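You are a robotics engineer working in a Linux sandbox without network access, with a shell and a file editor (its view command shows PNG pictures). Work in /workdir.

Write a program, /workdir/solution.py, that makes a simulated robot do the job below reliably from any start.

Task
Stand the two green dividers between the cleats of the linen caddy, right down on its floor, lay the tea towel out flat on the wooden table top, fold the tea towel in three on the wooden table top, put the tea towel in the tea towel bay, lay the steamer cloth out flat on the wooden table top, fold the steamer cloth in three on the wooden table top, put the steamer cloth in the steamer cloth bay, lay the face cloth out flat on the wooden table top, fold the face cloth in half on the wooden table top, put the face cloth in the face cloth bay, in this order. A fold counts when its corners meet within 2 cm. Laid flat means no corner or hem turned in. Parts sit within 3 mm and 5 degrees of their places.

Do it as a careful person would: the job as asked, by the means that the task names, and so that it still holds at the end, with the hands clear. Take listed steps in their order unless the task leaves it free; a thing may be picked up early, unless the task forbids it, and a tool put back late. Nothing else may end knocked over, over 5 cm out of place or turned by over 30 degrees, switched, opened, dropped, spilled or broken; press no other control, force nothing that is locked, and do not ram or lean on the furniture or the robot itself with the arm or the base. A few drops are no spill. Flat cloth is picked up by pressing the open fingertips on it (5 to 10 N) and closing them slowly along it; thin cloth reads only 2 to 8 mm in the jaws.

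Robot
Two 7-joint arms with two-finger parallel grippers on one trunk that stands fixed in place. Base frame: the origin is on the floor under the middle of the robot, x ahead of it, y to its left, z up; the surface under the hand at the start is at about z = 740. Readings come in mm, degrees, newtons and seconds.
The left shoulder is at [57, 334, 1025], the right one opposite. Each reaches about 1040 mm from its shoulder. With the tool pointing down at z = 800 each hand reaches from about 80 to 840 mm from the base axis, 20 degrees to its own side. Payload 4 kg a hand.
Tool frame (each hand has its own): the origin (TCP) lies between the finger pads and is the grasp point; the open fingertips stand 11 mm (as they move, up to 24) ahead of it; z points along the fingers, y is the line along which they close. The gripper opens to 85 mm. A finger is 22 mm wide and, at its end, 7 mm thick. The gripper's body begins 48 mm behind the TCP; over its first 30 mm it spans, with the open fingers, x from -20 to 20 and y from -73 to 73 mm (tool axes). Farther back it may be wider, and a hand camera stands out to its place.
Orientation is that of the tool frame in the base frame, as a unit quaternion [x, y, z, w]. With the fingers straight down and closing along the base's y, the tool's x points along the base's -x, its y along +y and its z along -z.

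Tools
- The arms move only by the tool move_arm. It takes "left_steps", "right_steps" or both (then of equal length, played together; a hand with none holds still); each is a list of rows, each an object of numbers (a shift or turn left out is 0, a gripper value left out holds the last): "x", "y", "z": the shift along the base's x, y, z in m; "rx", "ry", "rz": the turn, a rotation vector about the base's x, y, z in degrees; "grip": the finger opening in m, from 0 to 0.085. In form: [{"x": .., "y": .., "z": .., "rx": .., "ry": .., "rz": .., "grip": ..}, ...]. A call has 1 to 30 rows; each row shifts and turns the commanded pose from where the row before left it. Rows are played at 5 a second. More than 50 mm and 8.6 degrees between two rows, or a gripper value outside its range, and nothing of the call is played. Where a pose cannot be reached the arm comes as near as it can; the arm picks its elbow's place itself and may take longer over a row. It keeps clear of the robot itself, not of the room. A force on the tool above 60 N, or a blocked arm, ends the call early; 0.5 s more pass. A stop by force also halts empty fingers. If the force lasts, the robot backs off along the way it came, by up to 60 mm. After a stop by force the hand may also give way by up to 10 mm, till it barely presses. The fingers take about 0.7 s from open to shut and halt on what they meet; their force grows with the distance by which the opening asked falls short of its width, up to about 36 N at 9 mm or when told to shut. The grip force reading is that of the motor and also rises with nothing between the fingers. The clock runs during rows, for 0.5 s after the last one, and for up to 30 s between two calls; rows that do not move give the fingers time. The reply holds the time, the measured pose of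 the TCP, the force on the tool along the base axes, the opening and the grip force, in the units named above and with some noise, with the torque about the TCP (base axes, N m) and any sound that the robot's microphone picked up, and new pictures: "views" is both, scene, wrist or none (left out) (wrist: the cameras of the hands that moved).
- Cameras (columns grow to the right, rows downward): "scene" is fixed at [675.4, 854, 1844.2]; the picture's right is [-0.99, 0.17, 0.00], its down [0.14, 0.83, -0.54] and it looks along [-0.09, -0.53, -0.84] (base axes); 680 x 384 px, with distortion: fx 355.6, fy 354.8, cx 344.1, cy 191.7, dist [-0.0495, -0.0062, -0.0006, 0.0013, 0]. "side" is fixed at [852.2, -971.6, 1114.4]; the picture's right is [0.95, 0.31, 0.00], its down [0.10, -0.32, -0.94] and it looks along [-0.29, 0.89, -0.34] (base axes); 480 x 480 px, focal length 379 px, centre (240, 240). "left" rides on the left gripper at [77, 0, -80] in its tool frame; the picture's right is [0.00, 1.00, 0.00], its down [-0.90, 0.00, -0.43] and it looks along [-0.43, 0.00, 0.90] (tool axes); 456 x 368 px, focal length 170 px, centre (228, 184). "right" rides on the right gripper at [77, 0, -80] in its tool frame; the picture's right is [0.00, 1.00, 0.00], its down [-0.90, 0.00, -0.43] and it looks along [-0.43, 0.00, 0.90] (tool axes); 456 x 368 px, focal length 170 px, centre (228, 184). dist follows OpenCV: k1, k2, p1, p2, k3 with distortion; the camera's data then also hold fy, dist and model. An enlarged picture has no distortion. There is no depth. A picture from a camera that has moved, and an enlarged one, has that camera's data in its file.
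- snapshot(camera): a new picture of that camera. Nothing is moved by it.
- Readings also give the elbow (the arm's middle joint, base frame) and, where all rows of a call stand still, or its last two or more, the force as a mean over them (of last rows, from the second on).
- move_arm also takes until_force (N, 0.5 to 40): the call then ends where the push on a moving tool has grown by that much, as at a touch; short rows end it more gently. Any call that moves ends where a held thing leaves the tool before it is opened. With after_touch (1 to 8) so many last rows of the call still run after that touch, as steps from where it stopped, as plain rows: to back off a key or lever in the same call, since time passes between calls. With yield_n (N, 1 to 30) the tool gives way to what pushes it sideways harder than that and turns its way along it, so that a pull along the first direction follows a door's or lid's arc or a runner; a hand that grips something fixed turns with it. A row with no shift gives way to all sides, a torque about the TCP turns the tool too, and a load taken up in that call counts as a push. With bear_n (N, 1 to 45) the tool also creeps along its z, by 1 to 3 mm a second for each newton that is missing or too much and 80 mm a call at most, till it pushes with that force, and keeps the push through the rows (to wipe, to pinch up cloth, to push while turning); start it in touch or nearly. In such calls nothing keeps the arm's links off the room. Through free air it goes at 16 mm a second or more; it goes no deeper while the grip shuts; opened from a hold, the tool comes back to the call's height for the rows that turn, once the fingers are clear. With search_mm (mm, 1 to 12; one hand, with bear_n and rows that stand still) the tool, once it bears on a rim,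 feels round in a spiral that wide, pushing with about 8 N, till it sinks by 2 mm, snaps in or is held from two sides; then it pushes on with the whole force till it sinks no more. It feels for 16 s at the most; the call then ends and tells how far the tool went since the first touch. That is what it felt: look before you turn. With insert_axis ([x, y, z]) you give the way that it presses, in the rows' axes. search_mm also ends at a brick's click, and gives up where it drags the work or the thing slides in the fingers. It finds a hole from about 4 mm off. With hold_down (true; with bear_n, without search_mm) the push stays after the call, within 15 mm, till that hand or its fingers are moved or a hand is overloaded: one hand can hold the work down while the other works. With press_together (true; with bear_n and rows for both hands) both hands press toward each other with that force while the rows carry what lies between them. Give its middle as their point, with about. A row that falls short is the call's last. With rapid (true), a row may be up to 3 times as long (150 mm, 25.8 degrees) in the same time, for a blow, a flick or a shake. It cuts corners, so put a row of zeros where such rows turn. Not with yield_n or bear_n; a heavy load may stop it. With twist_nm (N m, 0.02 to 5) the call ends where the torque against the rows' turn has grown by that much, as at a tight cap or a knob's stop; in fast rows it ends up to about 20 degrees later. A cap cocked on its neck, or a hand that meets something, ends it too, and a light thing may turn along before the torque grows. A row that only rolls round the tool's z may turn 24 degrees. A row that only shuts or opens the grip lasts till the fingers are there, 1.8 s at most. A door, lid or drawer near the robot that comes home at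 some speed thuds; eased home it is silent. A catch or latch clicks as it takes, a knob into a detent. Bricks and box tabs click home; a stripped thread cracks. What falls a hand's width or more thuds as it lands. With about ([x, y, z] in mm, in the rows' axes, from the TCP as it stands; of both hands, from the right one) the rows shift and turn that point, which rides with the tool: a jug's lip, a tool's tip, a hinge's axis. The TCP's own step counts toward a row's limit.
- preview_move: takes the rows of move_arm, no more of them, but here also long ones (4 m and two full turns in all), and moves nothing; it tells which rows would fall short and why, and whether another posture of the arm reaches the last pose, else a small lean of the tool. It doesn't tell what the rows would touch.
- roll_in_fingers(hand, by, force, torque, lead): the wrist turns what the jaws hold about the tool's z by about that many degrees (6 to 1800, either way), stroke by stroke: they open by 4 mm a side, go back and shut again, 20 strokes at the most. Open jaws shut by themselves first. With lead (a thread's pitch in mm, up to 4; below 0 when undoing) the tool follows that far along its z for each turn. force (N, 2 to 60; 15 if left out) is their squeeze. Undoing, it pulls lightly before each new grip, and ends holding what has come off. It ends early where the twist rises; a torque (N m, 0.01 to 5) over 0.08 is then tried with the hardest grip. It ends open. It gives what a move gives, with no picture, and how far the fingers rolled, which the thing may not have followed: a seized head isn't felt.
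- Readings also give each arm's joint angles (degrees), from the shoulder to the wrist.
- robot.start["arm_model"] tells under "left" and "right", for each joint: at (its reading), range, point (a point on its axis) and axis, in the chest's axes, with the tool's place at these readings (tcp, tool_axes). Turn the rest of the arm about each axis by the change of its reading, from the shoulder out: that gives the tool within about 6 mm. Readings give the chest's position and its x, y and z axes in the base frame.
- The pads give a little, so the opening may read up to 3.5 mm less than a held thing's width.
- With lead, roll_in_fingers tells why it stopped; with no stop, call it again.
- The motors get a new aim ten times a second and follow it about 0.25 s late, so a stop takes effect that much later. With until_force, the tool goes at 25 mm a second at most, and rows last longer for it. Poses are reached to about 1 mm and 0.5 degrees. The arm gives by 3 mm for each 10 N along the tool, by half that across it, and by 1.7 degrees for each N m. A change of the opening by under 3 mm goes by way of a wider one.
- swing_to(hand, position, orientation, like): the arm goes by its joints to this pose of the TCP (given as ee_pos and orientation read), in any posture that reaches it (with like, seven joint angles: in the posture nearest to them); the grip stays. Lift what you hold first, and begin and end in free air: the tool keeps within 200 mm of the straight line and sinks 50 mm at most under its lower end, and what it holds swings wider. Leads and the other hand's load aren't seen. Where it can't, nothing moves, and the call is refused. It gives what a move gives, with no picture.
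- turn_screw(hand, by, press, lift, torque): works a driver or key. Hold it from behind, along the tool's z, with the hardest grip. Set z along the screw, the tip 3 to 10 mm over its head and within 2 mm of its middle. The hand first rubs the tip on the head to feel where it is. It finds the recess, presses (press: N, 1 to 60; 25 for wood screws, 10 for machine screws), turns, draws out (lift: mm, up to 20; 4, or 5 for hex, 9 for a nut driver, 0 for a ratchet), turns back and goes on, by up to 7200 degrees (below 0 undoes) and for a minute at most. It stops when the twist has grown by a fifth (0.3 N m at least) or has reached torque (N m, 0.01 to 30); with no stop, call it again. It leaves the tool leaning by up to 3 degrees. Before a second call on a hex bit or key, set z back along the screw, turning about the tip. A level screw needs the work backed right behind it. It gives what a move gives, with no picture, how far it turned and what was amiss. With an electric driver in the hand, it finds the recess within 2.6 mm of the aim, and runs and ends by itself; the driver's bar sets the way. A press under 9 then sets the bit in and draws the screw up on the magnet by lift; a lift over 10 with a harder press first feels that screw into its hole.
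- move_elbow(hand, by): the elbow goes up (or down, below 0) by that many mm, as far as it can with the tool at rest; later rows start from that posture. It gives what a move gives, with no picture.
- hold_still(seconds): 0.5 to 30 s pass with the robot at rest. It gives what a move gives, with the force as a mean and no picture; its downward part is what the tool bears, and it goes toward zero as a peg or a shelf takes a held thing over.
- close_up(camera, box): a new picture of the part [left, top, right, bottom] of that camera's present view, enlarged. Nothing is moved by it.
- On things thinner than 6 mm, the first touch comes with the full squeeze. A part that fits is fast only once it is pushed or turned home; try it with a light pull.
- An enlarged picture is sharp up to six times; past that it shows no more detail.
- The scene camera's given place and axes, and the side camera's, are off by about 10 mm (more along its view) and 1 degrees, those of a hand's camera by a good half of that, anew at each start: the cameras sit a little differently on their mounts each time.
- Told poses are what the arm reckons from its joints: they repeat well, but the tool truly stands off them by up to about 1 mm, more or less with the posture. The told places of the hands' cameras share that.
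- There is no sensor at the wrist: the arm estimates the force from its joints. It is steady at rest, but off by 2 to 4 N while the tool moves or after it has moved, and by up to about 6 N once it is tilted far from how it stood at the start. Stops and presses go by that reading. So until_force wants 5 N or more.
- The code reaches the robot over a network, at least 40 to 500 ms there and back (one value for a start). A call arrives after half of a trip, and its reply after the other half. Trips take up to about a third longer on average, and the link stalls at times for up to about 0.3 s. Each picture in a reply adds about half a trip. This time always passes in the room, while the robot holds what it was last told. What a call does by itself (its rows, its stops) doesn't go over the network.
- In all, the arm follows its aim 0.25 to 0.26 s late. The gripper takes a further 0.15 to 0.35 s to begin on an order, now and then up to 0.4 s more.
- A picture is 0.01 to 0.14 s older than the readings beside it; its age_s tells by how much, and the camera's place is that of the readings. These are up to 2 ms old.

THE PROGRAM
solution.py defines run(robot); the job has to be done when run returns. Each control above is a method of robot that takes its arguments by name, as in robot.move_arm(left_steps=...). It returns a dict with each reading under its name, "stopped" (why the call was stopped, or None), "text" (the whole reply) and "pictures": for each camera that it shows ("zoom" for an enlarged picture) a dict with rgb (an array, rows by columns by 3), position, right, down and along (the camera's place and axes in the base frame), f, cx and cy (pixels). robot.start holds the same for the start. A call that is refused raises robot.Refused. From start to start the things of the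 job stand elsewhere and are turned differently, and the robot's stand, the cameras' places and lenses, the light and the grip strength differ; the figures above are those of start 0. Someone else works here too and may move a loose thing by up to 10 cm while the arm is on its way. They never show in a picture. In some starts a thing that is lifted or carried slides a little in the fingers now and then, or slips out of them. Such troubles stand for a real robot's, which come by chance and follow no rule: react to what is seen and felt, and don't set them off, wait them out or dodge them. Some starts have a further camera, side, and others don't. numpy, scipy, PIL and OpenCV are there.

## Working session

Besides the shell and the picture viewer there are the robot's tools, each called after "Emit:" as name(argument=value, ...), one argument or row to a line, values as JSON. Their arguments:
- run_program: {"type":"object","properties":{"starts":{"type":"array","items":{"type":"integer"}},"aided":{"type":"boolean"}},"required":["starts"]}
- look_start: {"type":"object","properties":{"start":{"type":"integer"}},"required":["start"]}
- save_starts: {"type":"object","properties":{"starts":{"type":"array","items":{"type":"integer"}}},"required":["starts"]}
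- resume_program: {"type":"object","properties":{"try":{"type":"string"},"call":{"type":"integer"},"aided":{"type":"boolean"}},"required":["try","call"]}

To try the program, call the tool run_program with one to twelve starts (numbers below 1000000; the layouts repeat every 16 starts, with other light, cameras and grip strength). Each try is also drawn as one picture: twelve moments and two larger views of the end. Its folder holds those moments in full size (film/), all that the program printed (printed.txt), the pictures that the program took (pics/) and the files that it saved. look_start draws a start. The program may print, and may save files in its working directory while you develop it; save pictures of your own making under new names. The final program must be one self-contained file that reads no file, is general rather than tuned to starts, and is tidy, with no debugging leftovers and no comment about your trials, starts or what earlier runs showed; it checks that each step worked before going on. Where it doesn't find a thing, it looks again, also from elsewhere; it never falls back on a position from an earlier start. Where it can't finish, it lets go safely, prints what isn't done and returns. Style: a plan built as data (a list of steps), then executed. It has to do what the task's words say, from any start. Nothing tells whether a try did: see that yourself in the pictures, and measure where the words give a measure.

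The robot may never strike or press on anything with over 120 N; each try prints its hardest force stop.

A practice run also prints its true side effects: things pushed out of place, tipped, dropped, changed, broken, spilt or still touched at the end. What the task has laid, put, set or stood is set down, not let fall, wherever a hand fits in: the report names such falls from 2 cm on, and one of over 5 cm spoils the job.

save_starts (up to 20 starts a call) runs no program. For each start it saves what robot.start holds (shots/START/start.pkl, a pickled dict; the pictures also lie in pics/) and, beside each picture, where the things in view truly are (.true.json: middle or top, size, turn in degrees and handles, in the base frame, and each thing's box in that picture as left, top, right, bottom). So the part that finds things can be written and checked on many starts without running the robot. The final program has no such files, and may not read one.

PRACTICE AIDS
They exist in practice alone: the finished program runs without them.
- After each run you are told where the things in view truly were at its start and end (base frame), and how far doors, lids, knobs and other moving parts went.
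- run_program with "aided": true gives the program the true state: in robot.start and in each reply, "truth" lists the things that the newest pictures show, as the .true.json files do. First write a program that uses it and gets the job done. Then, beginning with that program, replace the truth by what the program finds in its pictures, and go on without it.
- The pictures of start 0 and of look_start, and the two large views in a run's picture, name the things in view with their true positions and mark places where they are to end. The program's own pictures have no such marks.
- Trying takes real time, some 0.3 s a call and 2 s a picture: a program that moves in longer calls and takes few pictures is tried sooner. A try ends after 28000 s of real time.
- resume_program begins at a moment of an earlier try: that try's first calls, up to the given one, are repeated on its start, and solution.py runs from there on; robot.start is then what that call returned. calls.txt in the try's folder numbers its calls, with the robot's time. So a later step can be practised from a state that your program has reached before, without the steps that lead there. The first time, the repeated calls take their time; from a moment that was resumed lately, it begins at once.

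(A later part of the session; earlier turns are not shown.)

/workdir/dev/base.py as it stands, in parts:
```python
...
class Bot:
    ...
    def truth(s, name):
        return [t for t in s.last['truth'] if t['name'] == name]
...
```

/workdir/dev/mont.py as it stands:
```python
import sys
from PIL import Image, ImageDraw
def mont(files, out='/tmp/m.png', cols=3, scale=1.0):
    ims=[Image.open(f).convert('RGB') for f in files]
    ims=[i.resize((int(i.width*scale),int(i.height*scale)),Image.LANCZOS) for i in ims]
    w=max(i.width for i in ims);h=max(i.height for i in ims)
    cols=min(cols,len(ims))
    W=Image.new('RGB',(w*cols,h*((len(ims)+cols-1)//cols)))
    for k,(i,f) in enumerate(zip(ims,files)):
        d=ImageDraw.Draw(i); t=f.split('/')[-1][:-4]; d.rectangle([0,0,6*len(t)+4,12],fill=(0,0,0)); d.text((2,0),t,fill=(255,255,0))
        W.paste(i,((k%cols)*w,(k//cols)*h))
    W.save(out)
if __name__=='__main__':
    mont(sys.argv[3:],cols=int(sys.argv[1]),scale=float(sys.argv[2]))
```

Emit:
run_program(
  starts=[0,3,5],
  aided=true,
)

```text
start 0: the program ran to its end; ended at 33 s after 16 calls; force stops 1, the hardest at 77 N; side effects: linen tea is still touched; picture: runs/003_start0/film.png
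truly, at the start (base frame, mm): caddy divider middle [584.0, 6.0, 761.0], turned 3.0 degrees; caddy divider middle [542.0, -59.0, 761.0], turned -1.0 degrees; tea towel middle [402.0, 385.0, 756.0], its own corners [[360.0, 509.0, 759.0], [326.0, 453.0, 741.0], [536.0, 284.0, 741.0], [403.0, 390.0, 768.0]], 26% lying open; wooden table top top [651.0, 150.0, 740.0], turned -90.0 degrees; tea towel bay top [434.0, -260.0, 746.0], turned -90.0 degrees; steamer cloth middle [671.0, 411.0, 756.0], its own corners [[641.0, 472.0, 743.0], [671.0, 373.0, 741.0], [701.0, 314.0, 741.0], [711.0, 525.0, 741.0]], 32% lying open; steamer cloth bay top [588.0, -260.0, 746.0], turned -90.0 degrees; face cloth middle [764.0, 107.0, 757.0], its own corners [[705.0, 182.0, 743.0], [727.0, 60.0, 743.0], [847.0, 4.0, 743.0], [809.0, 192.0, 744.0]], 34% lying open; face cloth bay top [738.0, -260.0, 746.0], turned -90.0 degrees; linen caddy middle [584.0, -260.0, 762.0], turned -90.0 degrees
truly, at the end (base frame, mm): caddy divider middle [584.0, 6.0, 761.0], turned 3.0 degrees; caddy divider middle [542.0, -59.0, 761.0], turned -1.0 degrees; tea towel middle [411.0, 400.0, 748.0], its own corners [[374.0, 500.0, 741.0], [460.0, 554.0, 741.0], [458.0, 233.0, 743.0], [373.0, 339.0, 741.0]], 41% lying open; wooden table top top [651.0, 150.0, 740.0], turned -90.0 degrees; tea towel bay top [434.0, -260.0, 746.0], turned -90.0 degrees; steamer cloth middle [671.0, 411.0, 756.0], its own corners [[641.0, 472.0, 743.0], [671.0, 373.0, 741.0], [701.0, 314.0, 741.0], [711.0, 525.0, 741.0]], 32% lying open; steamer cloth bay top [588.0, -260.0, 746.0], turned -90.0 degrees; face cloth middle [764.0, 107.0, 757.0], its own corners [[705.0, 182.0, 743.0], [727.0, 60.0, 743.0], [847.0, 4.0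, 743.0], [809.0, 192.0, 744.0]], 34% lying open; face cloth bay top [738.0, -260.0, 746.0], turned -90.0 degrees; linen caddy middle [584.0, -260.0, 762.0], turned -90.0 degrees; orange t-shirt middle [455.0, -644.0, 777.0], its own corners (two of the hem, then the upper outer ends) [[385.0, -646.0, 747.0], [446.0, -647.0, 746.0], [485.0, -741.0, 746.0], [398.0, -566.0, 751.0]], the middle of its top edge [540.0, -643.0, 748.0], 19% lying open
t_torque: [-0.05, -0.21, 0.04]
left_opening: 4.4
left_finger_force: 3.6
left_joint angles: [-15.5, 47.9, -31.4, 101.5, 36.3, 40.9, 91.2]
left_elbow: [356.9, 419.0, 1309.0]
right_ee_pos: [449.8, -299.2, 1050.0]
right_orientation: [0.0, 1.0, 0.0, 0.0]
right_force: [-1.0, -1.1, -0.1]
right_mean force: [-0.52, -0.46, -0.18]
right_wrist_torque: [0.11, 0.0, 0.02]
right_opening: 85.1
right_finger_force: 0.1
right_joint angles: [-19.3, 14.2, -30.3, 91.5, 7.3, 76.2, 168.1]
right_elbow: [152.0, -369.0, 1432.9]
left joints allow a turn about the tool's z of: [110.0, -350.0]
chest position: [-0.2, -0.1, 1024.8]
chest axes: [[1.0, 0.0, 0.0001], [0.0, 1.0, 0.0001], [-0.0001, -0.0001, 1.0]]
move 4 rows real 7.1 clock 16.9 None [('left', [523.6, 293.0, 897.6], [-1.5, 0.9, 0.6], 1.9)]
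move 9 rows real 12.9 clock 20.2 None [('left', [520.8, 256.2, 1234.9], [-0.1, 0.2, -0.3], 1.9)]
clock: 20.2
left_ee_pos: [520.8, 256.2, 1234.9]
left_orientation: [-0.446, 0.895, 0.0, -0.001]
left_force: [-0.1, 0.2, -0.3]
left_wrist_torque: [-0.08, -0.15, -0.03]
left_opening: 1.9
left_finger_force: 35.5
left_joint angles: [-0.5, 28.1, -25.0, 35.9, 12.9, 117.8, 111.3]
left_elbow: [256.1, 338.0, 1396.9]
left hand out of reach, approached as far as the arm can: row 8 (row 8: joint 6 at its end (1 is at the shoulder); short by 18.0 mm and 0.0 degrees)
right_ee_pos: [449.9, -299.1, 1049.9]
right_orientation: [0.0, 1.0, 0.0, 0.0]
right_force: [0.4, -0.8, -0.8]
right_wrist_torque: [0.06, 0.24, 0.13]
right_opening: 85.1
right_finger_force: 0.0
right_joint angles: [-19.3, 14.2, -30.3, 91.5, 7.3, 76.2, 168.1]
right_elbow: [152.0, -369.0, 1432.9]
left joints allow a turn about the tool's z of: [60.0, -300.0]
chest position: [-0.1, 0.0, 1024.8]
chest axes: [[1.0, 0.0, 0.0], [0.0, 1.0, 0.0], [0.0, 0.0, 1.0]]
    tea towel [[477.0, 239.0, 777.0], [555.0, 296.0, 859.0], [522.0, 257.0, 1211.0], [503.0, 193.0, 1009.0]] 0.09 1224.0
    tea towel [[479.0, 231.0, 776.0], [513.0, 324.0, 862.0], [522.0, 257.0, 1211.0], [537.0, 206.0, 1010.0]] 0.09 1224.0
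move 10 rows real 8.9 clock 26.4 None [('left', [400.4, 656.4, 1224.7], [-0.7, 0.9, -0.1], 1.9)]
move 27 rows real 23.2 clock 32.2 stopped in row 26 (left hand): the force on the tool passed its limit at 77 N (the readings are from after the stop); the commanded pose is now the measured one [('left', [456.6, 231.2, 766.2], [-1.2, -1.8, 5.4], 1.9)]
    tea towel [[374.0, 500.0, 741.0], [460.0, 554.0, 741.0], [458.0, 233.0, 743.0], [373.0, 339.0, 741.0]] 0.41 777.0

start 3: the program ran to its end; ended at 25 s after 16 calls; force stops 1, the hardest at 87 N; side effects: linen tea is still touched; picture: runs/003_start3/film.png
truly, at the start (base frame, mm): caddy divider middle [476.0, 71.0, 761.0], turned 150.0 degrees; caddy divider middle [514.0, -41.0, 761.0], turned 2.0 degrees; tea towel middle [415.0, 406.0, 758.0], its own corners [[346.0, 520.0, 757.0], [331.0, 460.0, 741.0], [543.0, 317.0, 741.0], [433.0, 394.0, 783.0]], 24% lying open; wooden table top top [651.0, 150.0, 740.0], turned -90.0 degrees; tea towel bay top [435.0, -260.0, 746.0], turned -90.0 degrees; steamer cloth middle [718.0, 440.0, 759.0], its own corners [[654.0, 492.0, 741.0], [718.0, 381.0, 741.0], [682.0, 395.0, 765.0], [717.0, 546.0, 741.0]], 25% lying open; steamer cloth bay top [588.0, -260.0, 746.0], turned -90.0 degrees; face cloth middle [782.0, 155.0, 759.0], its own corners [[708.0, 220.0, 743.0], [729.0, 123.0, 743.0], [881.0, 51.0, 743.0], [809.0, 252.0, 744.0]], 38% lying open; face cloth bay top [738.0, -260.0, 746.0], turned -90.0 degrees; orange t-shirt middle [455.0, -644.0, 777.0], its own corners (two of the hem, then the upper outer ends) [[385.0, -646.0, 747.0], [446.0, -647.0, 746.0], [485.0, -741.0, 746.0], [398.0, -565.0, 751.0]], the middle of its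 top edge [541.0, -643.0, 748.0], 19% lying open; washing basket middle [553.0, -655.0, 777.0], turned -90.0 degrees; orange t-shirt middle [657.0, -663.0, 778.0], its own corners (two of the hem, then the upper outer ends) [[641.0, -706.0, 746.0], [644.0, -640.0, 746.0], [640.0, -573.0, 746.0], [696.0, -721.0, 746.0]], the middle of its top edge [661.0, -626.0, 793.0], 18% lying open; linen caddy middle [585.0, -260.0, 762.0], turned -90.0 degrees
truly, at the end (base frame, mm): caddy divider middle [476.0, 71.0, 761.0], turned 150.0 degrees; caddy divider middle [514.0, -41.0, 761.0], turned 2.0 degrees; tea towel middle [414.0, 585.0, 752.0], its own corners [[367.0, 433.0, 759.0], [425.0, 449.0, 741.0], [419.0, 637.0, 746.0], [315.0, 630.0, 741.0]], 28% lying open; wooden table top top [651.0, 150.0, 740.0], turned -90.0 degrees; tea towel bay top [435.0, -260.0, 746.0], turned -90.0 degrees; steamer cloth middle [718.0, 440.0, 759.0], its own corners [[654.0, 492.0, 741.0], [718.0, 381.0, 741.0], [682.0, 395.0, 765.0], [717.0, 546.0, 741.0]], 25% lying open; steamer cloth bay top [588.0, -260.0, 746.0], turned -90.0 degrees; face cloth middle [782.0, 155.0, 759.0], its own corners [[708.0, 220.0, 743.0], [729.0, 123.0, 743.0], [881.0, 51.0, 743.0], [809.0, 252.0, 744.0]], 38% lying open; face cloth bay top [738.0, -260.0, 746.0], turned -90.0 degrees; linen caddy middle [585.0, -260.0, 762.0], turned -90.0 degrees; hob four zone key middle [51.0, 622.0, 916.0], slid to -0.0 (shut 0.0, open 2.0); hob three zone key middle [11.0, 622.0, 916.0], slid to -0.0 (shut 0.0, open 2.0); orange t-shirt middle [455.0, -644.0, 777.0], its own corners (two of the hem, then the upper outer ends) [[385.0, -646.0, 747.0], [446.0, -647.0, 746.0], [485.0, -741.0, 746.0], [398.0, -565.0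, 751.0]], the middle of its top edge [541.0, -643.0, 748.0], 19% lying open
truly, parts that move: hob four zone key slides from 0 (shut) to 2 (open) mm: -0 at the start, -0 to -0 on the way, -0 at the end; hob three zone key slides from 0 (shut) to 2 (open) mm: -0 at the start, -0 to -0 on the way, -0 at the end; hob two zone key slides from 0 (shut) to 2 (open) mm: -0 at the start, -0 to -0 on the way, -0 at the end
.69]
left_wrist_torque: [-0.01, 0.43, 0.21]
left_opening: 1.7
left_finger_force: 41.1
left_joint angles: [43.1, 84.0, 94.8, 102.8, -83.1, 93.3, -174.7]
left_elbow: [375.0, 52.9, 1063.1]
right_ee_pos: [449.7, -300.6, 1050.6]
right_orientation: [0.0, 1.0, 0.0, 0.0]
right_force: [-1.4, -0.3, 0.7]
right_mean force: [-1.64, -0.23, 0.33]
right_wrist_torque: [0.08, -0.12, 0.19]
right_opening: 85.1
right_finger_force: 0.1
right_joint angles: [33.5, 12.8, 37.0, 93.3, -7.9, 76.5, -175.3]
right_elbow: [144.9, -282.0, 1434.0]
left joints allow a turn about the tool's z of: [360.0, 0.0]
chest position: [-0.1, -0.0, 1024.8]
chest axes: [[1.0, 0.0, 0.0001], [0.0, 1.0, 0.0001], [-0.0001, -0.0001, 1.0]]
move 3 rows real 6.4 clock 13.8 None [('left', [529.5, 325.4, 897.0], [-0.2, -0.8, -0.5], 1.7)]
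move 10 rows real 5.3 clock 15.3 None [('left', [527.9, 316.9, 947.7], [1.8, 0.1, -1.1], 1.7)]
clock: 15.3
left_ee_pos: [527.9, 316.9, 947.7]
left_orientation: [-0.461, 0.887, -0.001, 0.0]
left_force: [1.8, 0.1, -1.1]
left_wrist_torque: [0.0, 0.32, 0.08]
left_opening: 1.7
left_finger_force: 40.4
left_joint angles: [40.4, 76.5, 118.9, 92.3, -73.6, 117.4, -175.5]
left_elbow: [381.9, 74.9, 1118.0]
left hand out of reach, approached as far as the arm can: row 2 (row 2: joint 6, 7 at its end (1 is at the shoulder); short by 30.0 mm and 0.0 degrees)
right_ee_pos: [449.8, -300.6, 1050.6]
right_orientation: [0.0, 1.0, 0.0, 0.0]
right_force: [-1.5, -1.3, 0.3]
right_wrist_torque: [0.3, -0.34, 0.12]
right_opening: 85.1
right_finger_force: 0.1
right_joint angles: [33.5, 12.8, 37.0, 93.3, -7.9, 76.5, -175.3]
right_elbow: [144.9, -282.0, 1434.0]
left joints allow a turn about the tool's z of: [360.0, 0.0]
chest position: [-0.0, 0.1, 1024.8]
chest axes: [[1.0, 0.0, 0.0], [0.0, 1.0, 0.0], [0.0, 0.0, 1.0]]
    tea towel [[299.0, 470.0, 751.0], [339.0, 443.0, 752.0], [528.0, 317.0, 923.0], [459.0, 367.0, 780.0]] 0.24 935.0
    tea towel [[299.0, 470.0, 751.0], [339.0, 443.0, 752.0], [528.0, 317.0, 923.0], [463.0, 361.0, 764.0]] 0.25 935.0
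move 10 rows real 14.6 clock 21.7 None [('left', [407.1, 717.0, 937.2], [1.4, -1.6, -0.7], 2.0)]
move 27 rows real 14.0 clock 24.9 stopped in row 11 (left hand): the force on the tool passed its limit at 87 N (the readings are from after the stop); the commanded pose is now the measured one [('left', [418.9, 634.7, 769.6], [-0.5, 1.4, 4.5], 1.7)]
    tea towel [[366.0, 433.0, 759.0], [425.0, 449.0, 741.0], [419.0, 637.0, 746.0], [315.0, 630.0, 741.0]] 0.28 788.0

start 5: the program ran to its end; ended at 30 s after 16 calls; force stops 1, the hardest at 92 N; side effects: linen tea is still touched; picture: runs/003_start5/film.png
truly, at the start (base frame, mm): caddy divider middle [547.0, 46.0, 761.0], turned -5.0 degrees; caddy divider middle [498.0, -22.0, 761.0], turned -3.0 degrees; tea towel middle [363.0, 430.0, 756.0], its own corners [[322.0, 560.0, 759.0], [284.0, 508.0, 744.0], [470.0, 331.0, 748.0], [470.0, 354.0, 741.0]], 26% lying open; wooden table top top [601.0, 200.0, 740.0], turned -90.0 degrees; tea towel bay top [384.0, -210.0, 746.0], turned -90.0 degrees; steamer cloth middle [640.0, 528.0, 758.0], its own corners [[587.0, 549.0, 741.0], [645.0, 464.0, 741.0], [691.0, 495.0, 741.0], [610.0, 642.0, 741.0]], 29% lying open; steamer cloth bay top [538.0, -210.0, 746.0], turned -90.0 degrees; face cloth middle [668.0, 241.0, 757.0], its own corners [[565.0, 260.0, 743.0], [632.0, 195.0, 751.0], [805.0, 211.0, 743.0], [634.0, 334.0, 744.0]], 39% lying open; face cloth bay top [688.0, -210.0, 746.0], turned -90.0 degrees; linen caddy middle [534.0, -210.0, 762.0], turned -90.0 degrees
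truly, at the end (base frame, mm): caddy divider middle [547.0, 46.0, 761.0], turned -5.0 degrees; caddy divider middle [498.0, -22.0, 761.0], turned -3.0 degrees; tea towel middle [363.0, 654.0, 754.0], its own corners [[519.0, 682.0, 741.0], [361.0, 679.0, 741.0], [373.0, 672.0, 754.0], [384.0, 563.0, 741.0]], 32% lying open; wooden table top top [601.0, 200.0, 740.0], turned -90.0 degrees; tea towel bay top [384.0, -210.0, 746.0], turned -90.0 degrees; steamer cloth middle [640.0, 528.0, 758.0], its own corners [[587.0, 549.0, 741.0], [645.0, 464.0, 741.0], [691.0, 495.0, 741.0], [610.0, 642.0, 741.0]], 29% lying open; steamer cloth bay top [538.0, -210.0, 746.0], turned -90.0 degrees; face cloth middle [668.0, 241.0, 757.0], its own corners [[565.0, 260.0, 743.0], [632.0, 195.0, 751.0], [805.0, 211.0, 743.0], [634.0, 334.0, 744.0]], 39% lying open; face cloth bay top [688.0, -210.0, 746.0], turned -90.0 degrees; linen caddy middle [534.0, -210.0, 762.0], turned -90.0 degrees; orange t-shirt middle [405.0, -594.0, 777.0], its own corners (two of the hem, then the upper outer ends) [[335.0, -596.0, 747.0], [396.0, -597.0, 746.0], [435.0, -691.0, 746.0], [348.0, -516.0, 751.0]], the middle of its top edge [490.0, -593.0, 748.0], 19% lying open; washing basket middle [503.0, -605.0, 777.0], turned -90.0 degrees; orange t-shirt middle [607.0, -613.0, 778.0], its own corners (two of the hem, then the upper outer ends) [[591.0, -656.0, 746.0], [594.0, -590.0, 746.0], [590.0, -523.0, 746.0], [646.0, -671.0, 746.0]], the middle of its top edge [611.0, -576.0, 793.0], 18% lying open
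truly, parts that move: hob four zone key slides from 0 (shut) to 2 (open) mm: -0 at the start, -0 to -0 on the way, -0 at the end; hob three zone key slides from 0 (shut) to 2 (open) mm: -0 at the start, -0 to -0 on the way, -0 at the end
ist_torque: [0.03, 0.21, 0.12]
left_opening: 2.8
left_finger_force: 7.4
left_joint angles: [36.6, 56.5, 66.5, 117.4, -66.4, 56.5, -168.1]
left_elbow: [350.1, 126.0, 1251.8]
right_ee_pos: [450.0, -299.6, 1050.4]
right_orientation: [0.001, 1.0, 0.0, -0.001]
right_force: [-1.0, 0.6, -1.2]
right_mean force: [-0.97, 0.75, -1.11]
right_wrist_torque: [-0.1, -0.1, 0.03]
right_opening: 85.2
right_finger_force: 0.1
right_joint angles: [3.0, 12.0, -1.5, 92.1, 0.3, 76.0, 175.3]
right_elbow: [147.0, -331.0, 1436.1]
left joints allow a turn about the tool's z of: [360.0, -10.0]
chest position: [-0.2, -0.2, 1024.8]
chest axes: [[1.0, 0.0, 0.0001], [0.0, 1.0, 0.0001], [-0.0001, -0.0001, 1.0]]
move 3 rows real 6.7 clock 16.7 None [('left', [457.4, 361.4, 896.4], [1.6, 2.4, -2.4], 2.8)]
move 10 rows real 7.9 clock 18.9 None [('left', [481.1, 317.3, 1054.8], [0.3, 0.3, -2.4], 2.8)]
clock: 18.9
left_ee_pos: [481.1, 317.3, 1054.8]
left_orientation: [-0.458, 0.889, 0.0, 0.001]
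left_force: [0.3, 0.3, -2.4]
left_wrist_torque: [-0.04, 0.13, 0.05]
left_opening: 2.8
left_finger_force: 6.8
left_joint angles: [45.1, 61.0, 120.7, 88.0, -58.2, 117.4, -175.5]
left_elbow: [332.0, 77.9, 1224.1]
left hand out of reach, approached as far as the arm can: row 5 (row 5: joint 6, 7 at its end (1 is at the shoulder); short by 44.0 mm and 0.0 degrees)
right_ee_pos: [450.1, -299.6, 1050.3]
right_orientation: [0.001, 1.0, 0.0, -0.001]
right_force: [-0.7, 0.1, -1.8]
right_wrist_torque: [-0.01, 0.05, -0.01]
right_opening: 85.2
right_finger_force: 0.1
right_joint angles: [3.0, 12.0, -1.5, 92.1, 0.3, 76.0, 175.3]
right_elbow: [147.0, -330.9, 1435.9]
left joints allow a turn about the tool's z of: [360.0, 0.0]
chest position: [-0.1, -0.1, 1024.8]
chest axes: [[1.0, 0.0, 0.0], [0.0, 1.0, 0.0], [0.0, 0.0, 1.0]]
    tea towel [[446.0, 462.0, 741.0], [356.0, 417.0, 741.0], [475.0, 338.0, 824.0], [484.0, 321.0, 1030.0]] 0.27 1041.0
    tea towel [[446.0, 462.0, 741.0], [356.0, 417.0, 741.0], [479.0, 336.0, 824.0], [485.0, 321.0, 1030.0]] 0.27 1042.0
move 10 rows real 12.6 clock 25.4 None [('left', [360.7, 718.3, 1045.3], [-0.4, -1.6, -0.4], 2.8)]
move 27 rows real 15.9 clock 29.1 stopped in row 15 (left hand): the force on the tool passed its limit at 92 N (the readings are from after the stop); the commanded pose is now the measured one [('left', [380.4, 558.3, 766.9], [1.7, 4.1, 1.8], 2.8)]
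    tea towel [[519.0, 682.0, 741.0], [361.0, 679.0, 741.0], [373.0, 672.0, 754.0], [384.0, 563.0, 741.0]] 0.32 780.0
```

```bash
ls /workdir/runs
```

```text
002_start0
003_start0
003_start3
003_start5
```

```bash
cd /workdir; ls runs/003_start0/pics/*.png | tr '\n' ' '; python3 dev/mont.py 4 0.8 $(ls runs/003_start0/pics/*.png | grep -v -e 000_ -e right); grep -E "^move|stopped|^[0-9]" runs/003_start0/printed.txt; sed -n 20,60p runs/003_start0/printed.txt
```

```text
runs/003_start0/pics/000_left.png runs/003_start0/pics/000_right.png runs/003_start0/pics/000_scene.png runs/003_start0/pics/000_side.png runs/003_start0/pics/003_left.png runs/003_start0/pics/005_zoom.png runs/003_start0/pics/006_left.png runs/003_start0/pics/008_zoom.png runs/003_start0/pics/009_left.png runs/003_start0/pics/010_zoom.png runs/003_start0/pics/011_left.png runs/003_start0/pics/013_zoom.png runs/003_start0/pics/015_zoom.png runs/003_start0/pics/016_zoom.png runs/003_start0/pics/019_left.png runs/003_start0/pics/021_zoom.png 2 [524.02148815 293.02857983] 52.993521493639776
move 7 rows real 6.3 clock 2.2 None [('left', [524.0, 293.1, 819.6], [-0.5, 0.9, -0.2], 39.6), ('right', [449.4, -299.5, 1050.2], [-0.6, 0.2, -1.1], 85.1)]
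move 2 rows real 2.7 clock 3.2 None [('left', [524.3, 292.3, 770.1], [-0.8, 0.7, 1.2], 39.6)]
move 7 rows real 6.3 clock 5.2 stopped in row 6 (left hand): the force on the tool changed by as much as was asked; the commanded pose now lies on the row's line, as far along as the tool got [('left', [524.4, 293.2, 763.5], [-1.6, 0.6, 1.4], 40.0)]
stopped in row 6 (left hand): the force on the tool changed by as much as was asked; the commanded pose now lies on the row's line, as far along as the tool got
move 9 rows real 37.9 clock 15.0 None [('left', [524.5, 293.5, 765.0], [-1.0, 0.1, 6.7], 4.4)]
move 4 rows real 7.1 clock 16.9 None [('left', [523.6, 293.0, 897.6], [-1.5, 0.9, 0.6], 1.9)]
move 9 rows real 12.9 clock 20.2 None [('left', [520.8, 256.2, 1234.9], [-0.1, 0.2, -0.3], 1.9)]
move 10 rows real 8.9 clock 26.4 None [('left', [400.4, 656.4, 1224.7], [-0.7, 0.9, -0.1], 1.9)]
move 27 rows real 23.2 clock 32.2 stopped in row 26 (left hand): the force on the tool passed its limit at 77 N (the readings are from after the stop); the commanded pose is now the measured one [('left', [456.6, 231.2, 766.2], [-1.2, -1.8, 5.4], 1.9)]
right_elbow: [151.9, -368.9, 1434.2]
left joints allow a turn about the tool's z of: [110.0, -350.0]
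right joints allow a turn about the tool's z of: [360.0, -10.0]
chest position: [-0.1, 0.0, 1024.8]
chest axes: [[1.0, -0.0001, 0.0], [0.0001, 1.0, 0.0], [0.0, 0.0, 1.0]]
move 2 rows real 2.7 clock 3.2 None [('left', [524.3, 292.3, 770.1], [-0.8, 0.7, 1.2], 39.6)]
move 7 rows real 6.3 clock 5.2 stopped in row 6 (left hand): the force on the tool changed by as much as was asked; the commanded pose now lies on the row's line, as far along as the tool got [('left', [524.4, 293.2, 763.5], [-1.6, 0.6, 1.4], 40.0)]
clock: 5.2
left_ee_pos: [524.4, 293.2, 763.5]
left_orientation: [-0.445, 0.895, 0.001, -0.002]
left_force: [-1.6, 0.6, 1.4]
left_wrist_torque: [-0.05, -0.3, 0.12]
left_opening: 40.0
left_finger_force: 0.2
left_joint angles: [-15.6, 48.3, -31.5, 101.1, 36.1, 41.4, 91.6]
left_elbow: [358.9, 420.2, 1307.2]
right_ee_pos: [449.8, -299.1, 1050.0]
right_orientation: [0.0, 1.0, 0.0, 0.0]
right_force: [-1.3, -1.1, -0.6]
right_wrist_torque: [0.11, -0.03, 0.06]
right_opening: 85.1
right_finger_force: 0.1
right_joint angles: [-19.3, 14.2, -30.3, 91.5, 7.3, 76.2, 168.1]
right_elbow: [152.0, -369.0, 1432.9]
left joints allow a turn about the tool's z of: [110.0, -350.0]
chest position: [-0.1, 0.0, 1024.8]
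chest axes: [[1.0, 0.0, 0.0], [0.0, 1.0, 0.0], [0.0, 0.0, 1.0]]
stopped in row 6 (left hand): the force on the tool changed by as much as was asked; the commanded pose now lies on the row's line, as far along as the tool got
move 9 rows real 37.9 clock 15.0 None [('left', [524.5, 293.5, 765.0], [-1.0, 0.1, 6.7], 4.4)]
clock: 15.0
left_ee_pos: [524.5, 293.5, 765.0]
left_orientation: [-0.447, 0.895, 0.0, 0.001]
left_force: [-1.0, 0.1, 6.7]
left_mean force: [-1.2, 0.66, 7.12]
left_wrist_torque: [-0.05, -0.21, 0.04]
left_opening: 4.4
left_finger_force: 3.6
left_joint angles: [-15.5, 47.9, -31.4, 101.5, 36.3, 40.9, 91.2]
left_elbow: [356.9, 419.0, 1309.0]
right_ee_pos: [449.8, -299.2, 1050.0]
right_orientation: [0.0, 1.0, 0.0, 0.0]
```

View /tmp/m.png

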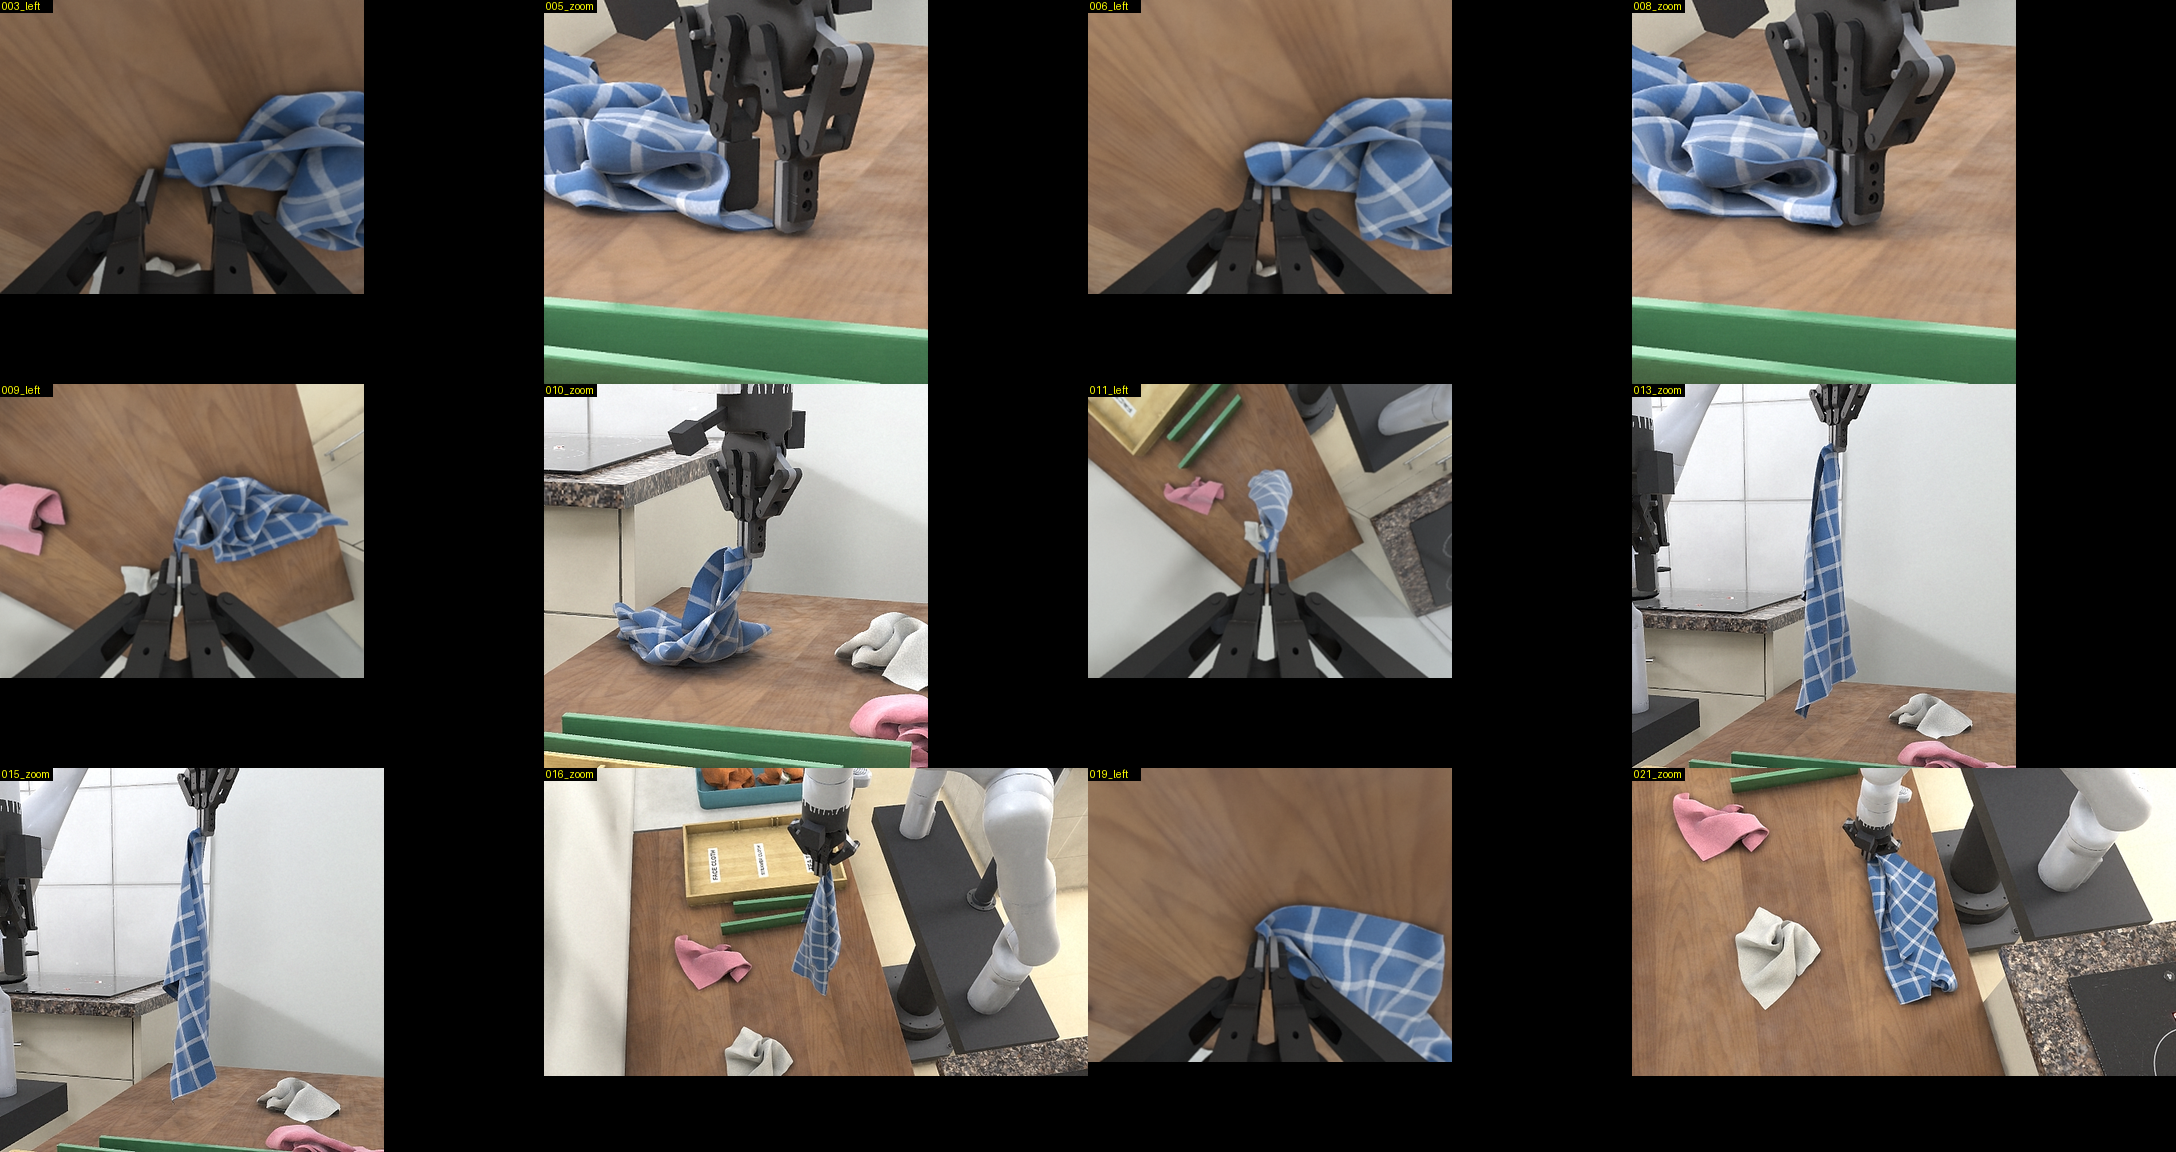

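```bash
cd /workdir; cat > dev/p0_head.py <<'E'
"""Fit the dividers into the linen caddy, then flatten, fold and stow three cloths."""
import itertools
import math
from collections import namedtuple

import cv2
import numpy as np
from scipy.optimize import least_squares
from scipy.spatial.transform import Rotation

HANDS = ("left", "right")
UP = np.array([0.0, 0.0, 1.0])


class Trouble(Exception):
    """A step did not work out as planned."""


def unit(v):
    v = np.asarray(v, float)
    return v / max(np.linalg.norm(v), 1e-9)


def length(v):
    return float(np.linalg.norm(v))


def across(v):
    """The plane vector v turned a quarter to the left."""
    return np.array([-v[1], v[0]])


def at(xy, z):
    return np.array([xy[0], xy[1], z], float)


def heading(v):
    return math.degrees(math.atan2(v[1], v[0]))


def bearing(degrees):
    return np.array([math.cos(math.radians(degrees)), math.sin(math.radians(degrees))])


def wrap(degrees, period=360.0):
    return (degrees + period / 2) % period - period / 2

E
cat > dev/p1_arms.py <<'E'

# ---------------------------------------------------------------- arms

Pose = namedtuple("Pose", "pos rot grip", defaults=(None, None, None))

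WRIST_TO_TCP = 309.5
UPPER_ARM, FOREARM = 421.0, 314.5


def tool(yaw=0.0, pitch=0.0, roll=0.0):
    """Fingers down, camera on the side that yaw points to; pitch swings the fingertips to that side, roll to the left."""
    return Rotation.from_euler("ZYX", [yaw, -pitch, 180.0 + roll], degrees=True)


def tip_reach(opening):
    """How far the fingertips stand ahead of the TCP at this opening."""
    return math.sqrt(57.5 ** 2 - (opening / 2 - 5.5) ** 2) - 33.0


class Arms:
    """Moves both arms through absolute poses and knows what they can reach."""

    def __init__(self, robot):
        self.robot = robot
        self.state = dict(robot.start)
        self.model = robot.start["arm_model"]
        self.chest = np.array(robot.start["chest position"], float)
        self.shoulder = {h: self.chest + self.model[h]["point"][1] for h in HANDS}
        self.aim = {h: self.measured(h) for h in HANDS}

    def measured(self, hand):
        return Pose(np.array(self.state[hand + "_ee_pos"], float), Rotation.from_quat(self.state[hand + "_orientation"]))

    def opening(self, hand):
        return self.state[hand + "_opening"]

    def force(self, hand):
        return np.array(self.state[hand + "_force"], float)

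    def slack(self, hand, pose):
        """Room left before the pose is out of reach with the elbow up, in mm or degrees; below 0 if it is."""
        fingers, camera_side = pose.rot.apply(UP), pose.rot.apply([1, 0, 0])
        span = pose.pos - WRIST_TO_TCP * fingers - self.shoulder[hand]
        reach = length(span)
        if reach > 722:
            return 722 - reach
        along = (UPPER_ARM ** 2 - FOREARM ** 2 + reach ** 2) / (2 * reach)
        sideways = unit(np.cross(UP, span))
        elbow = along * unit(span) + math.sqrt(max(UPPER_ARM ** 2 - along ** 2, 0)) * np.cross(unit(span), sideways)
        wrist_bend = math.degrees(math.acos(np.clip(unit(span - elbow) @ fingers, -1, 1)))
        twist = math.degrees(math.atan2(camera_side @ sideways, camera_side @ np.cross(fingers, sideways)))
        return min(722 - reach, reach - 290, 110 - wrist_bend, 145 - abs(twist))

    def forward(self, hand, joints):
        """Tool pose and Jacobian for joint angles in degrees."""
        model = self.model[hand]
        rot, shift, axes, points = np.eye(3), np.zeros(3), [], []
        for axis, point, turn in zip(np.array(model["axis"]), np.array(model["point"]), np.radians(joints - model["at"])):
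            axes.append(rot @ axis)
            points.append(rot @ point + shift)
            step = Rotation.from_rotvec(unit(axis) * turn).as_matrix()
            rot, shift = rot @ step, shift + rot @ (point - step @ point)
        tcp = rot @ model["tcp"] + shift
        jacobian = np.vstack([np.cross(axes, tcp - points).T / 300, np.transpose(axes)])
        return Pose(tcp + self.chest, Rotation.from_matrix(rot @ np.transpose(model["tool_axes"]))), jacobian

    def posture(self, hand, pose):
        """Joint angles that reach the pose with the elbow straight up."""
        joints = np.array([-heading(pose.pos - self.shoulder[hand]), 25, 0, 85, 0, 60, 0], float)
        if self.model[hand]["axis"][0][2] > 0:
            joints[0] *= -1
        free = [0, 1, 3, 4, 5, 6]
        for _ in range(60):
            now, jacobian = self.forward(hand, joints)
            error = np.r_[(pose.pos - now.pos) / 300, (pose.rot * now.rot.inv()).as_rotvec()]
            if length(error) < 1e-3:
                break
            j = jacobian[:, free]
            joints[free] += np.clip(np.degrees(j.T @ np.linalg.solve(j @ j.T + 0.003 * np.eye(6), error)), -15, 15)
        return wrap(joints)

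    def swing(self, hand, pose):
        """Go to the pose by the joints, ending with the elbow up."""
        self.state.update(self.robot.swing_to(hand=hand, position=pose.pos.tolist(), orientation=pose.rot.as_quat().tolist(),
                                              like=self.posture(hand, pose).tolist()))
        self.aim[hand] = self.measured(hand)

    def rows(self, paths, speed, rapid):
        """Rows that take the hands through their waypoints in step; leaves aim at the ends."""
        shift_limit, turn_limit = (149.0, 25.0) if rapid else (49.5, 8.4)
        rows = {h: [] for h in paths}
        for leg in itertools.zip_longest(*paths.values(), fillvalue=Pose()):
            changes = {}
            for hand, goal in zip(paths, leg):
                start = self.aim[hand]
                end = Pose(start.pos if goal.pos is None else goal.pos, start.rot if goal.rot is None else goal.rot)
                changes[hand] = (end.pos - start.pos, (end.rot * start.rot.inv()).as_rotvec(degrees=True), goal.grip)
                self.aim[hand] = end
            count = max(1, *(math.ceil(max(length(shift) / min(speed / 5, shift_limit), length(turn) / turn_limit) - 1e-6)
                             for shift, turn, _ in changes.values()))
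            for hand, (shift, turn, grip) in changes.items():
                row = dict(zip(("x", "y", "z", "rx", "ry", "rz"), (np.r_[shift / 1000, turn] / count).tolist()))
                if grip is not None:
                    row["grip"] = grip / 1000
                rows[hand] += [row] * count
        return rows

    def move(self, paths, speed=250.0, **options):
        """Follow a pose or a list of poses with each hand named; tells whether they all arrived."""
        paths = {h: [p] if isinstance(p, Pose) else list(p) for h, p in paths.items()}
        rapid = speed > 250
        if rapid:
            options["rapid"] = True
        rows = self.rows(paths, speed, rapid)
        for first in range(0, max(map(len, rows.values())), 30):
            reply = self.robot.move_arm(**{h + "_steps": r[first:first + 30] for h, r in rows.items()}, **options)
            self.state.update(reply)
            if reply["stopped"] or "out of reach" in reply["text"]:
                break
        arrived = not reply["stopped"] and "out of reach" not in reply["text"]
        for hand in paths:
            now = self.measured(hand)
            astray = length(now.pos - self.aim[hand].pos) > 6 or (now.rot * self.aim[hand].rot.inv()).magnitude() > 0.05
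            if astray or not arrived or "bear_n" in options:
                self.aim[hand] = now
                arrived = arrived and (not astray or "bear_n" in options)
        return arrived

    def go(self, paths, speed=250.0):
        """A move that has to arrive."""
        if not self.move(paths, speed):
            raise Trouble("the arm did not get there: %s" % (self.state["stopped"] or "out of reach"))

E
cat > dev/dbg.py <<'E'

# ---- development helpers
import time, pickle, json
class Spy:
    def __init__(s, robot, verbose=True):
        s._r = robot; s.start = robot.start; s.Refused = robot.Refused; s.truth = {}; s.n = 0; s.verbose = verbose; s.t0 = time.time(); s.clock = 0
        s._take(robot.start)
    def _take(s, r):
        seen = {}
        for t in r.get('truth', []) or []: seen.setdefault(t['name'], []).append(t)
        s.truth.update(seen)
        s.clock = r.get('clock', s.clock)
    def __getattr__(s, name):
        f = getattr(s._r, name)
        def call(**kw):
            s.n += 1
            r = f(**kw); s._take(r)
            if s.verbose and 'clock' in r:
                hands = [h for h in HANDS if h + '_steps' in kw or kw.get('hand') == h]
                o = {k: v for k, v in kw.items() if k in ('until_force', 'bear_n', 'rapid')}
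                n = max([len(kw.get(h + '_steps', [])) for h in HANDS])
                print('  #%d t=%.1f real=%.0f %s %d %s' % (s.n, r['clock'], time.time() - s.t0, name, n, o or ''), ' | '.join('%s %s F%s o%.1f/%.0f j%s' % (h[0].upper(), r[h + '_ee_pos'], r[h + '_force'], r[h + '_opening'], r[h + '_finger_force'], np.round(r[h + '_joint angles']).astype(int).tolist()) for h in hands))
                if r['stopped']: print('     STOP', r['stopped'][:110])
                for l in r['text'].split('\n'):
                    if 'reach' in l or 'sound' in l or 'clear' in l or 'heard' in l: print('     !', l[:200])
            return r
        return call
    def corners(s, name, show=True):
        t = s.truth[name][0]
        if show: print('  TRUTH', name, np.array(t['own_corners']).astype(int).tolist(), t['lies_open'], t['top_z'])
        return np.array(t['own_corners'])
    def zoom(s, cam, P, half):
        c = s.start['pictures'].get(cam) if 'pictures' in s.start else None
        if c is None or c.get('rgb') is None:
            if not hasattr(s, '_cams'): s._cams = {}
            if cam not in s._cams: s._cams[cam] = s.snapshot(camera=cam)['pictures'][cam]
            c = s._cams[cam]
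        d = np.array(P) - c['position']; z = d @ c['along']
        u = c['cx'] + c['f'] * (d @ c['right']) / z; v = c['cy'] + c['f'] * (d @ c['down']) / z
        H, W = c['rgb'].shape[:2]; hv = c['f'] * half / z; hu = hv * W / H
        box = [int(max(0, u - hu)), int(max(0, v - hv)), int(min(W, u + hu)), int(min(H, v + hv))]
        return s.close_up(camera=cam, box=box)
def V(*a): return np.array(a, float)

E
cat > /tmp/t.py <<'E'
import pickle
exec(open('dev/p0_head.py').read()+open('dev/p1_arms.py').read())
class R: pass
for s in (0,3):
    r=R(); r.start=pickle.load(open(f'shots/{s}/start.pkl','rb'))
    a=Arms(r)
    print(a.shoulder)
    for h in HANDS:
        for P in [Pose(np.array([480,300 if h=='left' else -260,1050.]),tool()),Pose(np.array([480,100,770.]),tool(30,20)),Pose(np.array([600,0,1250.]),tool(0,45)),Pose(np.array([600,0,800.]),tool(120,0,10))]:
            q=a.posture(h,P); n,_=a.forward(h,q)
            print(h,q.round(),n.pos.round(),a.slack(h,P), P.rot.apply(UP).round(2),P.rot.apply([1,0,0]).round(2))
E
python3 /tmp/t.py
```

```text
{'left': array([  56.9,  334.5, 1024.8]), 'right': array([  60.9, -335.3, 1024.8])}
left [ 4. 16.  0. 87. -0. 77. -4.] [ 480.  300. 1050.] 32.76505273246441 [ 0. -0. -1.] [1. 0. 0.]
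left [  41.   42.    0.  109.   42.   29. -108.] [480. 100. 770.] 75.19418379782348 [ 0.3   0.17 -0.94] [0.81 0.47 0.34]
left [ 46.  21.   0.  60.  33.  68. -49.] [ 600.   -0. 1250.] 41.47269298854913 [ 0.71 -0.   -0.71] [ 0.71 -0.    0.71]
left [  27.   62.    0.   51.   -9.   73. -144.] [600.   0. 800.] -2.1534546393008895 [-0.15 -0.09 -0.98] [-0.5   0.87  0.  ]
right [ 9. 16.  0. 86.  0. 77. -9.] [ 480. -260. 1050.] 32.69798033406687 [ 0. -0. -1.] [1. 0. 0.]
right [ 49.  47.   0.  95.  19.  19. -36.] [480. 100. 770.] 90.03890929715857 [ 0.3   0.17 -0.94] [0.81 0.47 0.34]
right [ 46.  21.   0.  60.  33.  68. -49.] [ 600.    0. 1250.] 41.38783608083466 [ 0.71 -0.   -0.71] [ 0.71 -0.    0.71]
right [31. 66.  0. 40. -0. 84. 89.] [600.  -0. 800.] 26.091282671571435 [-0.15 -0.09 -0.98] [-0.5   0.87  0.  ]
{'left': array([  61.4,  335.3, 1024.8]), 'right': array([  58.8, -335.2, 1024.8])}
left [ 4. 16.  0. 87. -0. 77. -4.] [ 480.  300. 1050.] 32.98660314633901 [ 0. -0. -1.] [1. 0. 0.]
left [  41.   42.    0.  109.   42.   29. -108.] [480. 100. 770.] 74.70393449690162 [ 0.3   0.17 -0.94] [0.81 0.47 0.34]
left [ 46.  21.   0.  60.  33.  68. -49.] [ 600.   -0. 1250.] 41.38590415028324 [ 0.71 -0.   -0.71] [ 0.71 -0.    0.71]
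left [  27.   62.    0.   51.   -9.   73. -144.] [600.   0. 800.] -2.396759392727205 [-0.15 -0.09 -0.98] [-0.5   0.87  0.  ]
right [ 9. 16.  0. 86. -0. 77. -9.] [ 480. -260. 1050.] 32.59133886933506 [ 0. -0. -1.] [1. 0. 0.]
right [ 49.  47.   0.  95.  19.  19. -36.] [480. 100. 770.] 89.91268873418255 [ 0.3   0.17 -0.94] [0.81 0.47 0.34]
right [ 46.  21.   0.  60.  33.  68. -49.] [ 600.    0. 1250.] 41.40361010395701 [ 0.71 -0.   -0.71] [ 0.71 -0.    0.71]
right [31. 66.  0. 40. -0. 83. 89.] [600.  -0. 800.] 25.63000748611526 [-0.15 -0.09 -0.98] [-0.5   0.87  0.  ]
```

```bash
cd /workdir; cat > dev/e3.py <<'E'
def run(robot):
    robot = Spy(robot)
    a = Arms(robot)
    log = []
    def shot(h, box=None):
        r = robot.snapshot(camera=h) if box is None else robot.close_up(camera=h, box=box)
        log.append((h, a.measured(h).pos, a.measured(h).rot.as_quat(), list(r['pictures'].values())[0], a.opening(h)))
    for h, y in (('left', 400), ('right', -250)):
        try:
            a.swing(h, Pose(V(520, y, 1130), tool(0, 15)))
        except robot.Refused as e:
            print('REFUSED', e)
    shot('left'); shot('right')
    robot.snapshot(camera='scene')
    c = np.array(robot.truth['linen caddy'][0]['centre'])
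    L = c[:2] + [-50, 620]
    for k, (yaw, pitch, d, z) in enumerate([(0, 20, (-40, 0), 950), (100, 0, (0, 0), 1000), (-100, 0, (0, 0), 930), (0, 0, (0, 0), 860)]):
        a.move({'right': Pose(at(c[:2] + d, z), tool(yaw, pitch)), 'left': Pose(at(L + d, z), tool(yaw, pitch))}, speed=600)
        shot('left'); shot('right')
    a.move({'right': Pose(at(c[:2] + [-100, 150], 860), tool(0, 0))})
    shot('right'); shot('right', [152, 60, 304, 182])
    a.move({'right': Pose(at(c[:2] + [-68, 60], 830), tool(90, 0))})
    shot('right'); shot('right', [152, 0, 304, 122])
    pickle.dump((log, robot.truth), open('cal.pkl', 'wb'))
E
cat dev/p0_head.py dev/p1_arms.py dev/dbg.py dev/e3.py > solution.py
```

```text
(no output)
```

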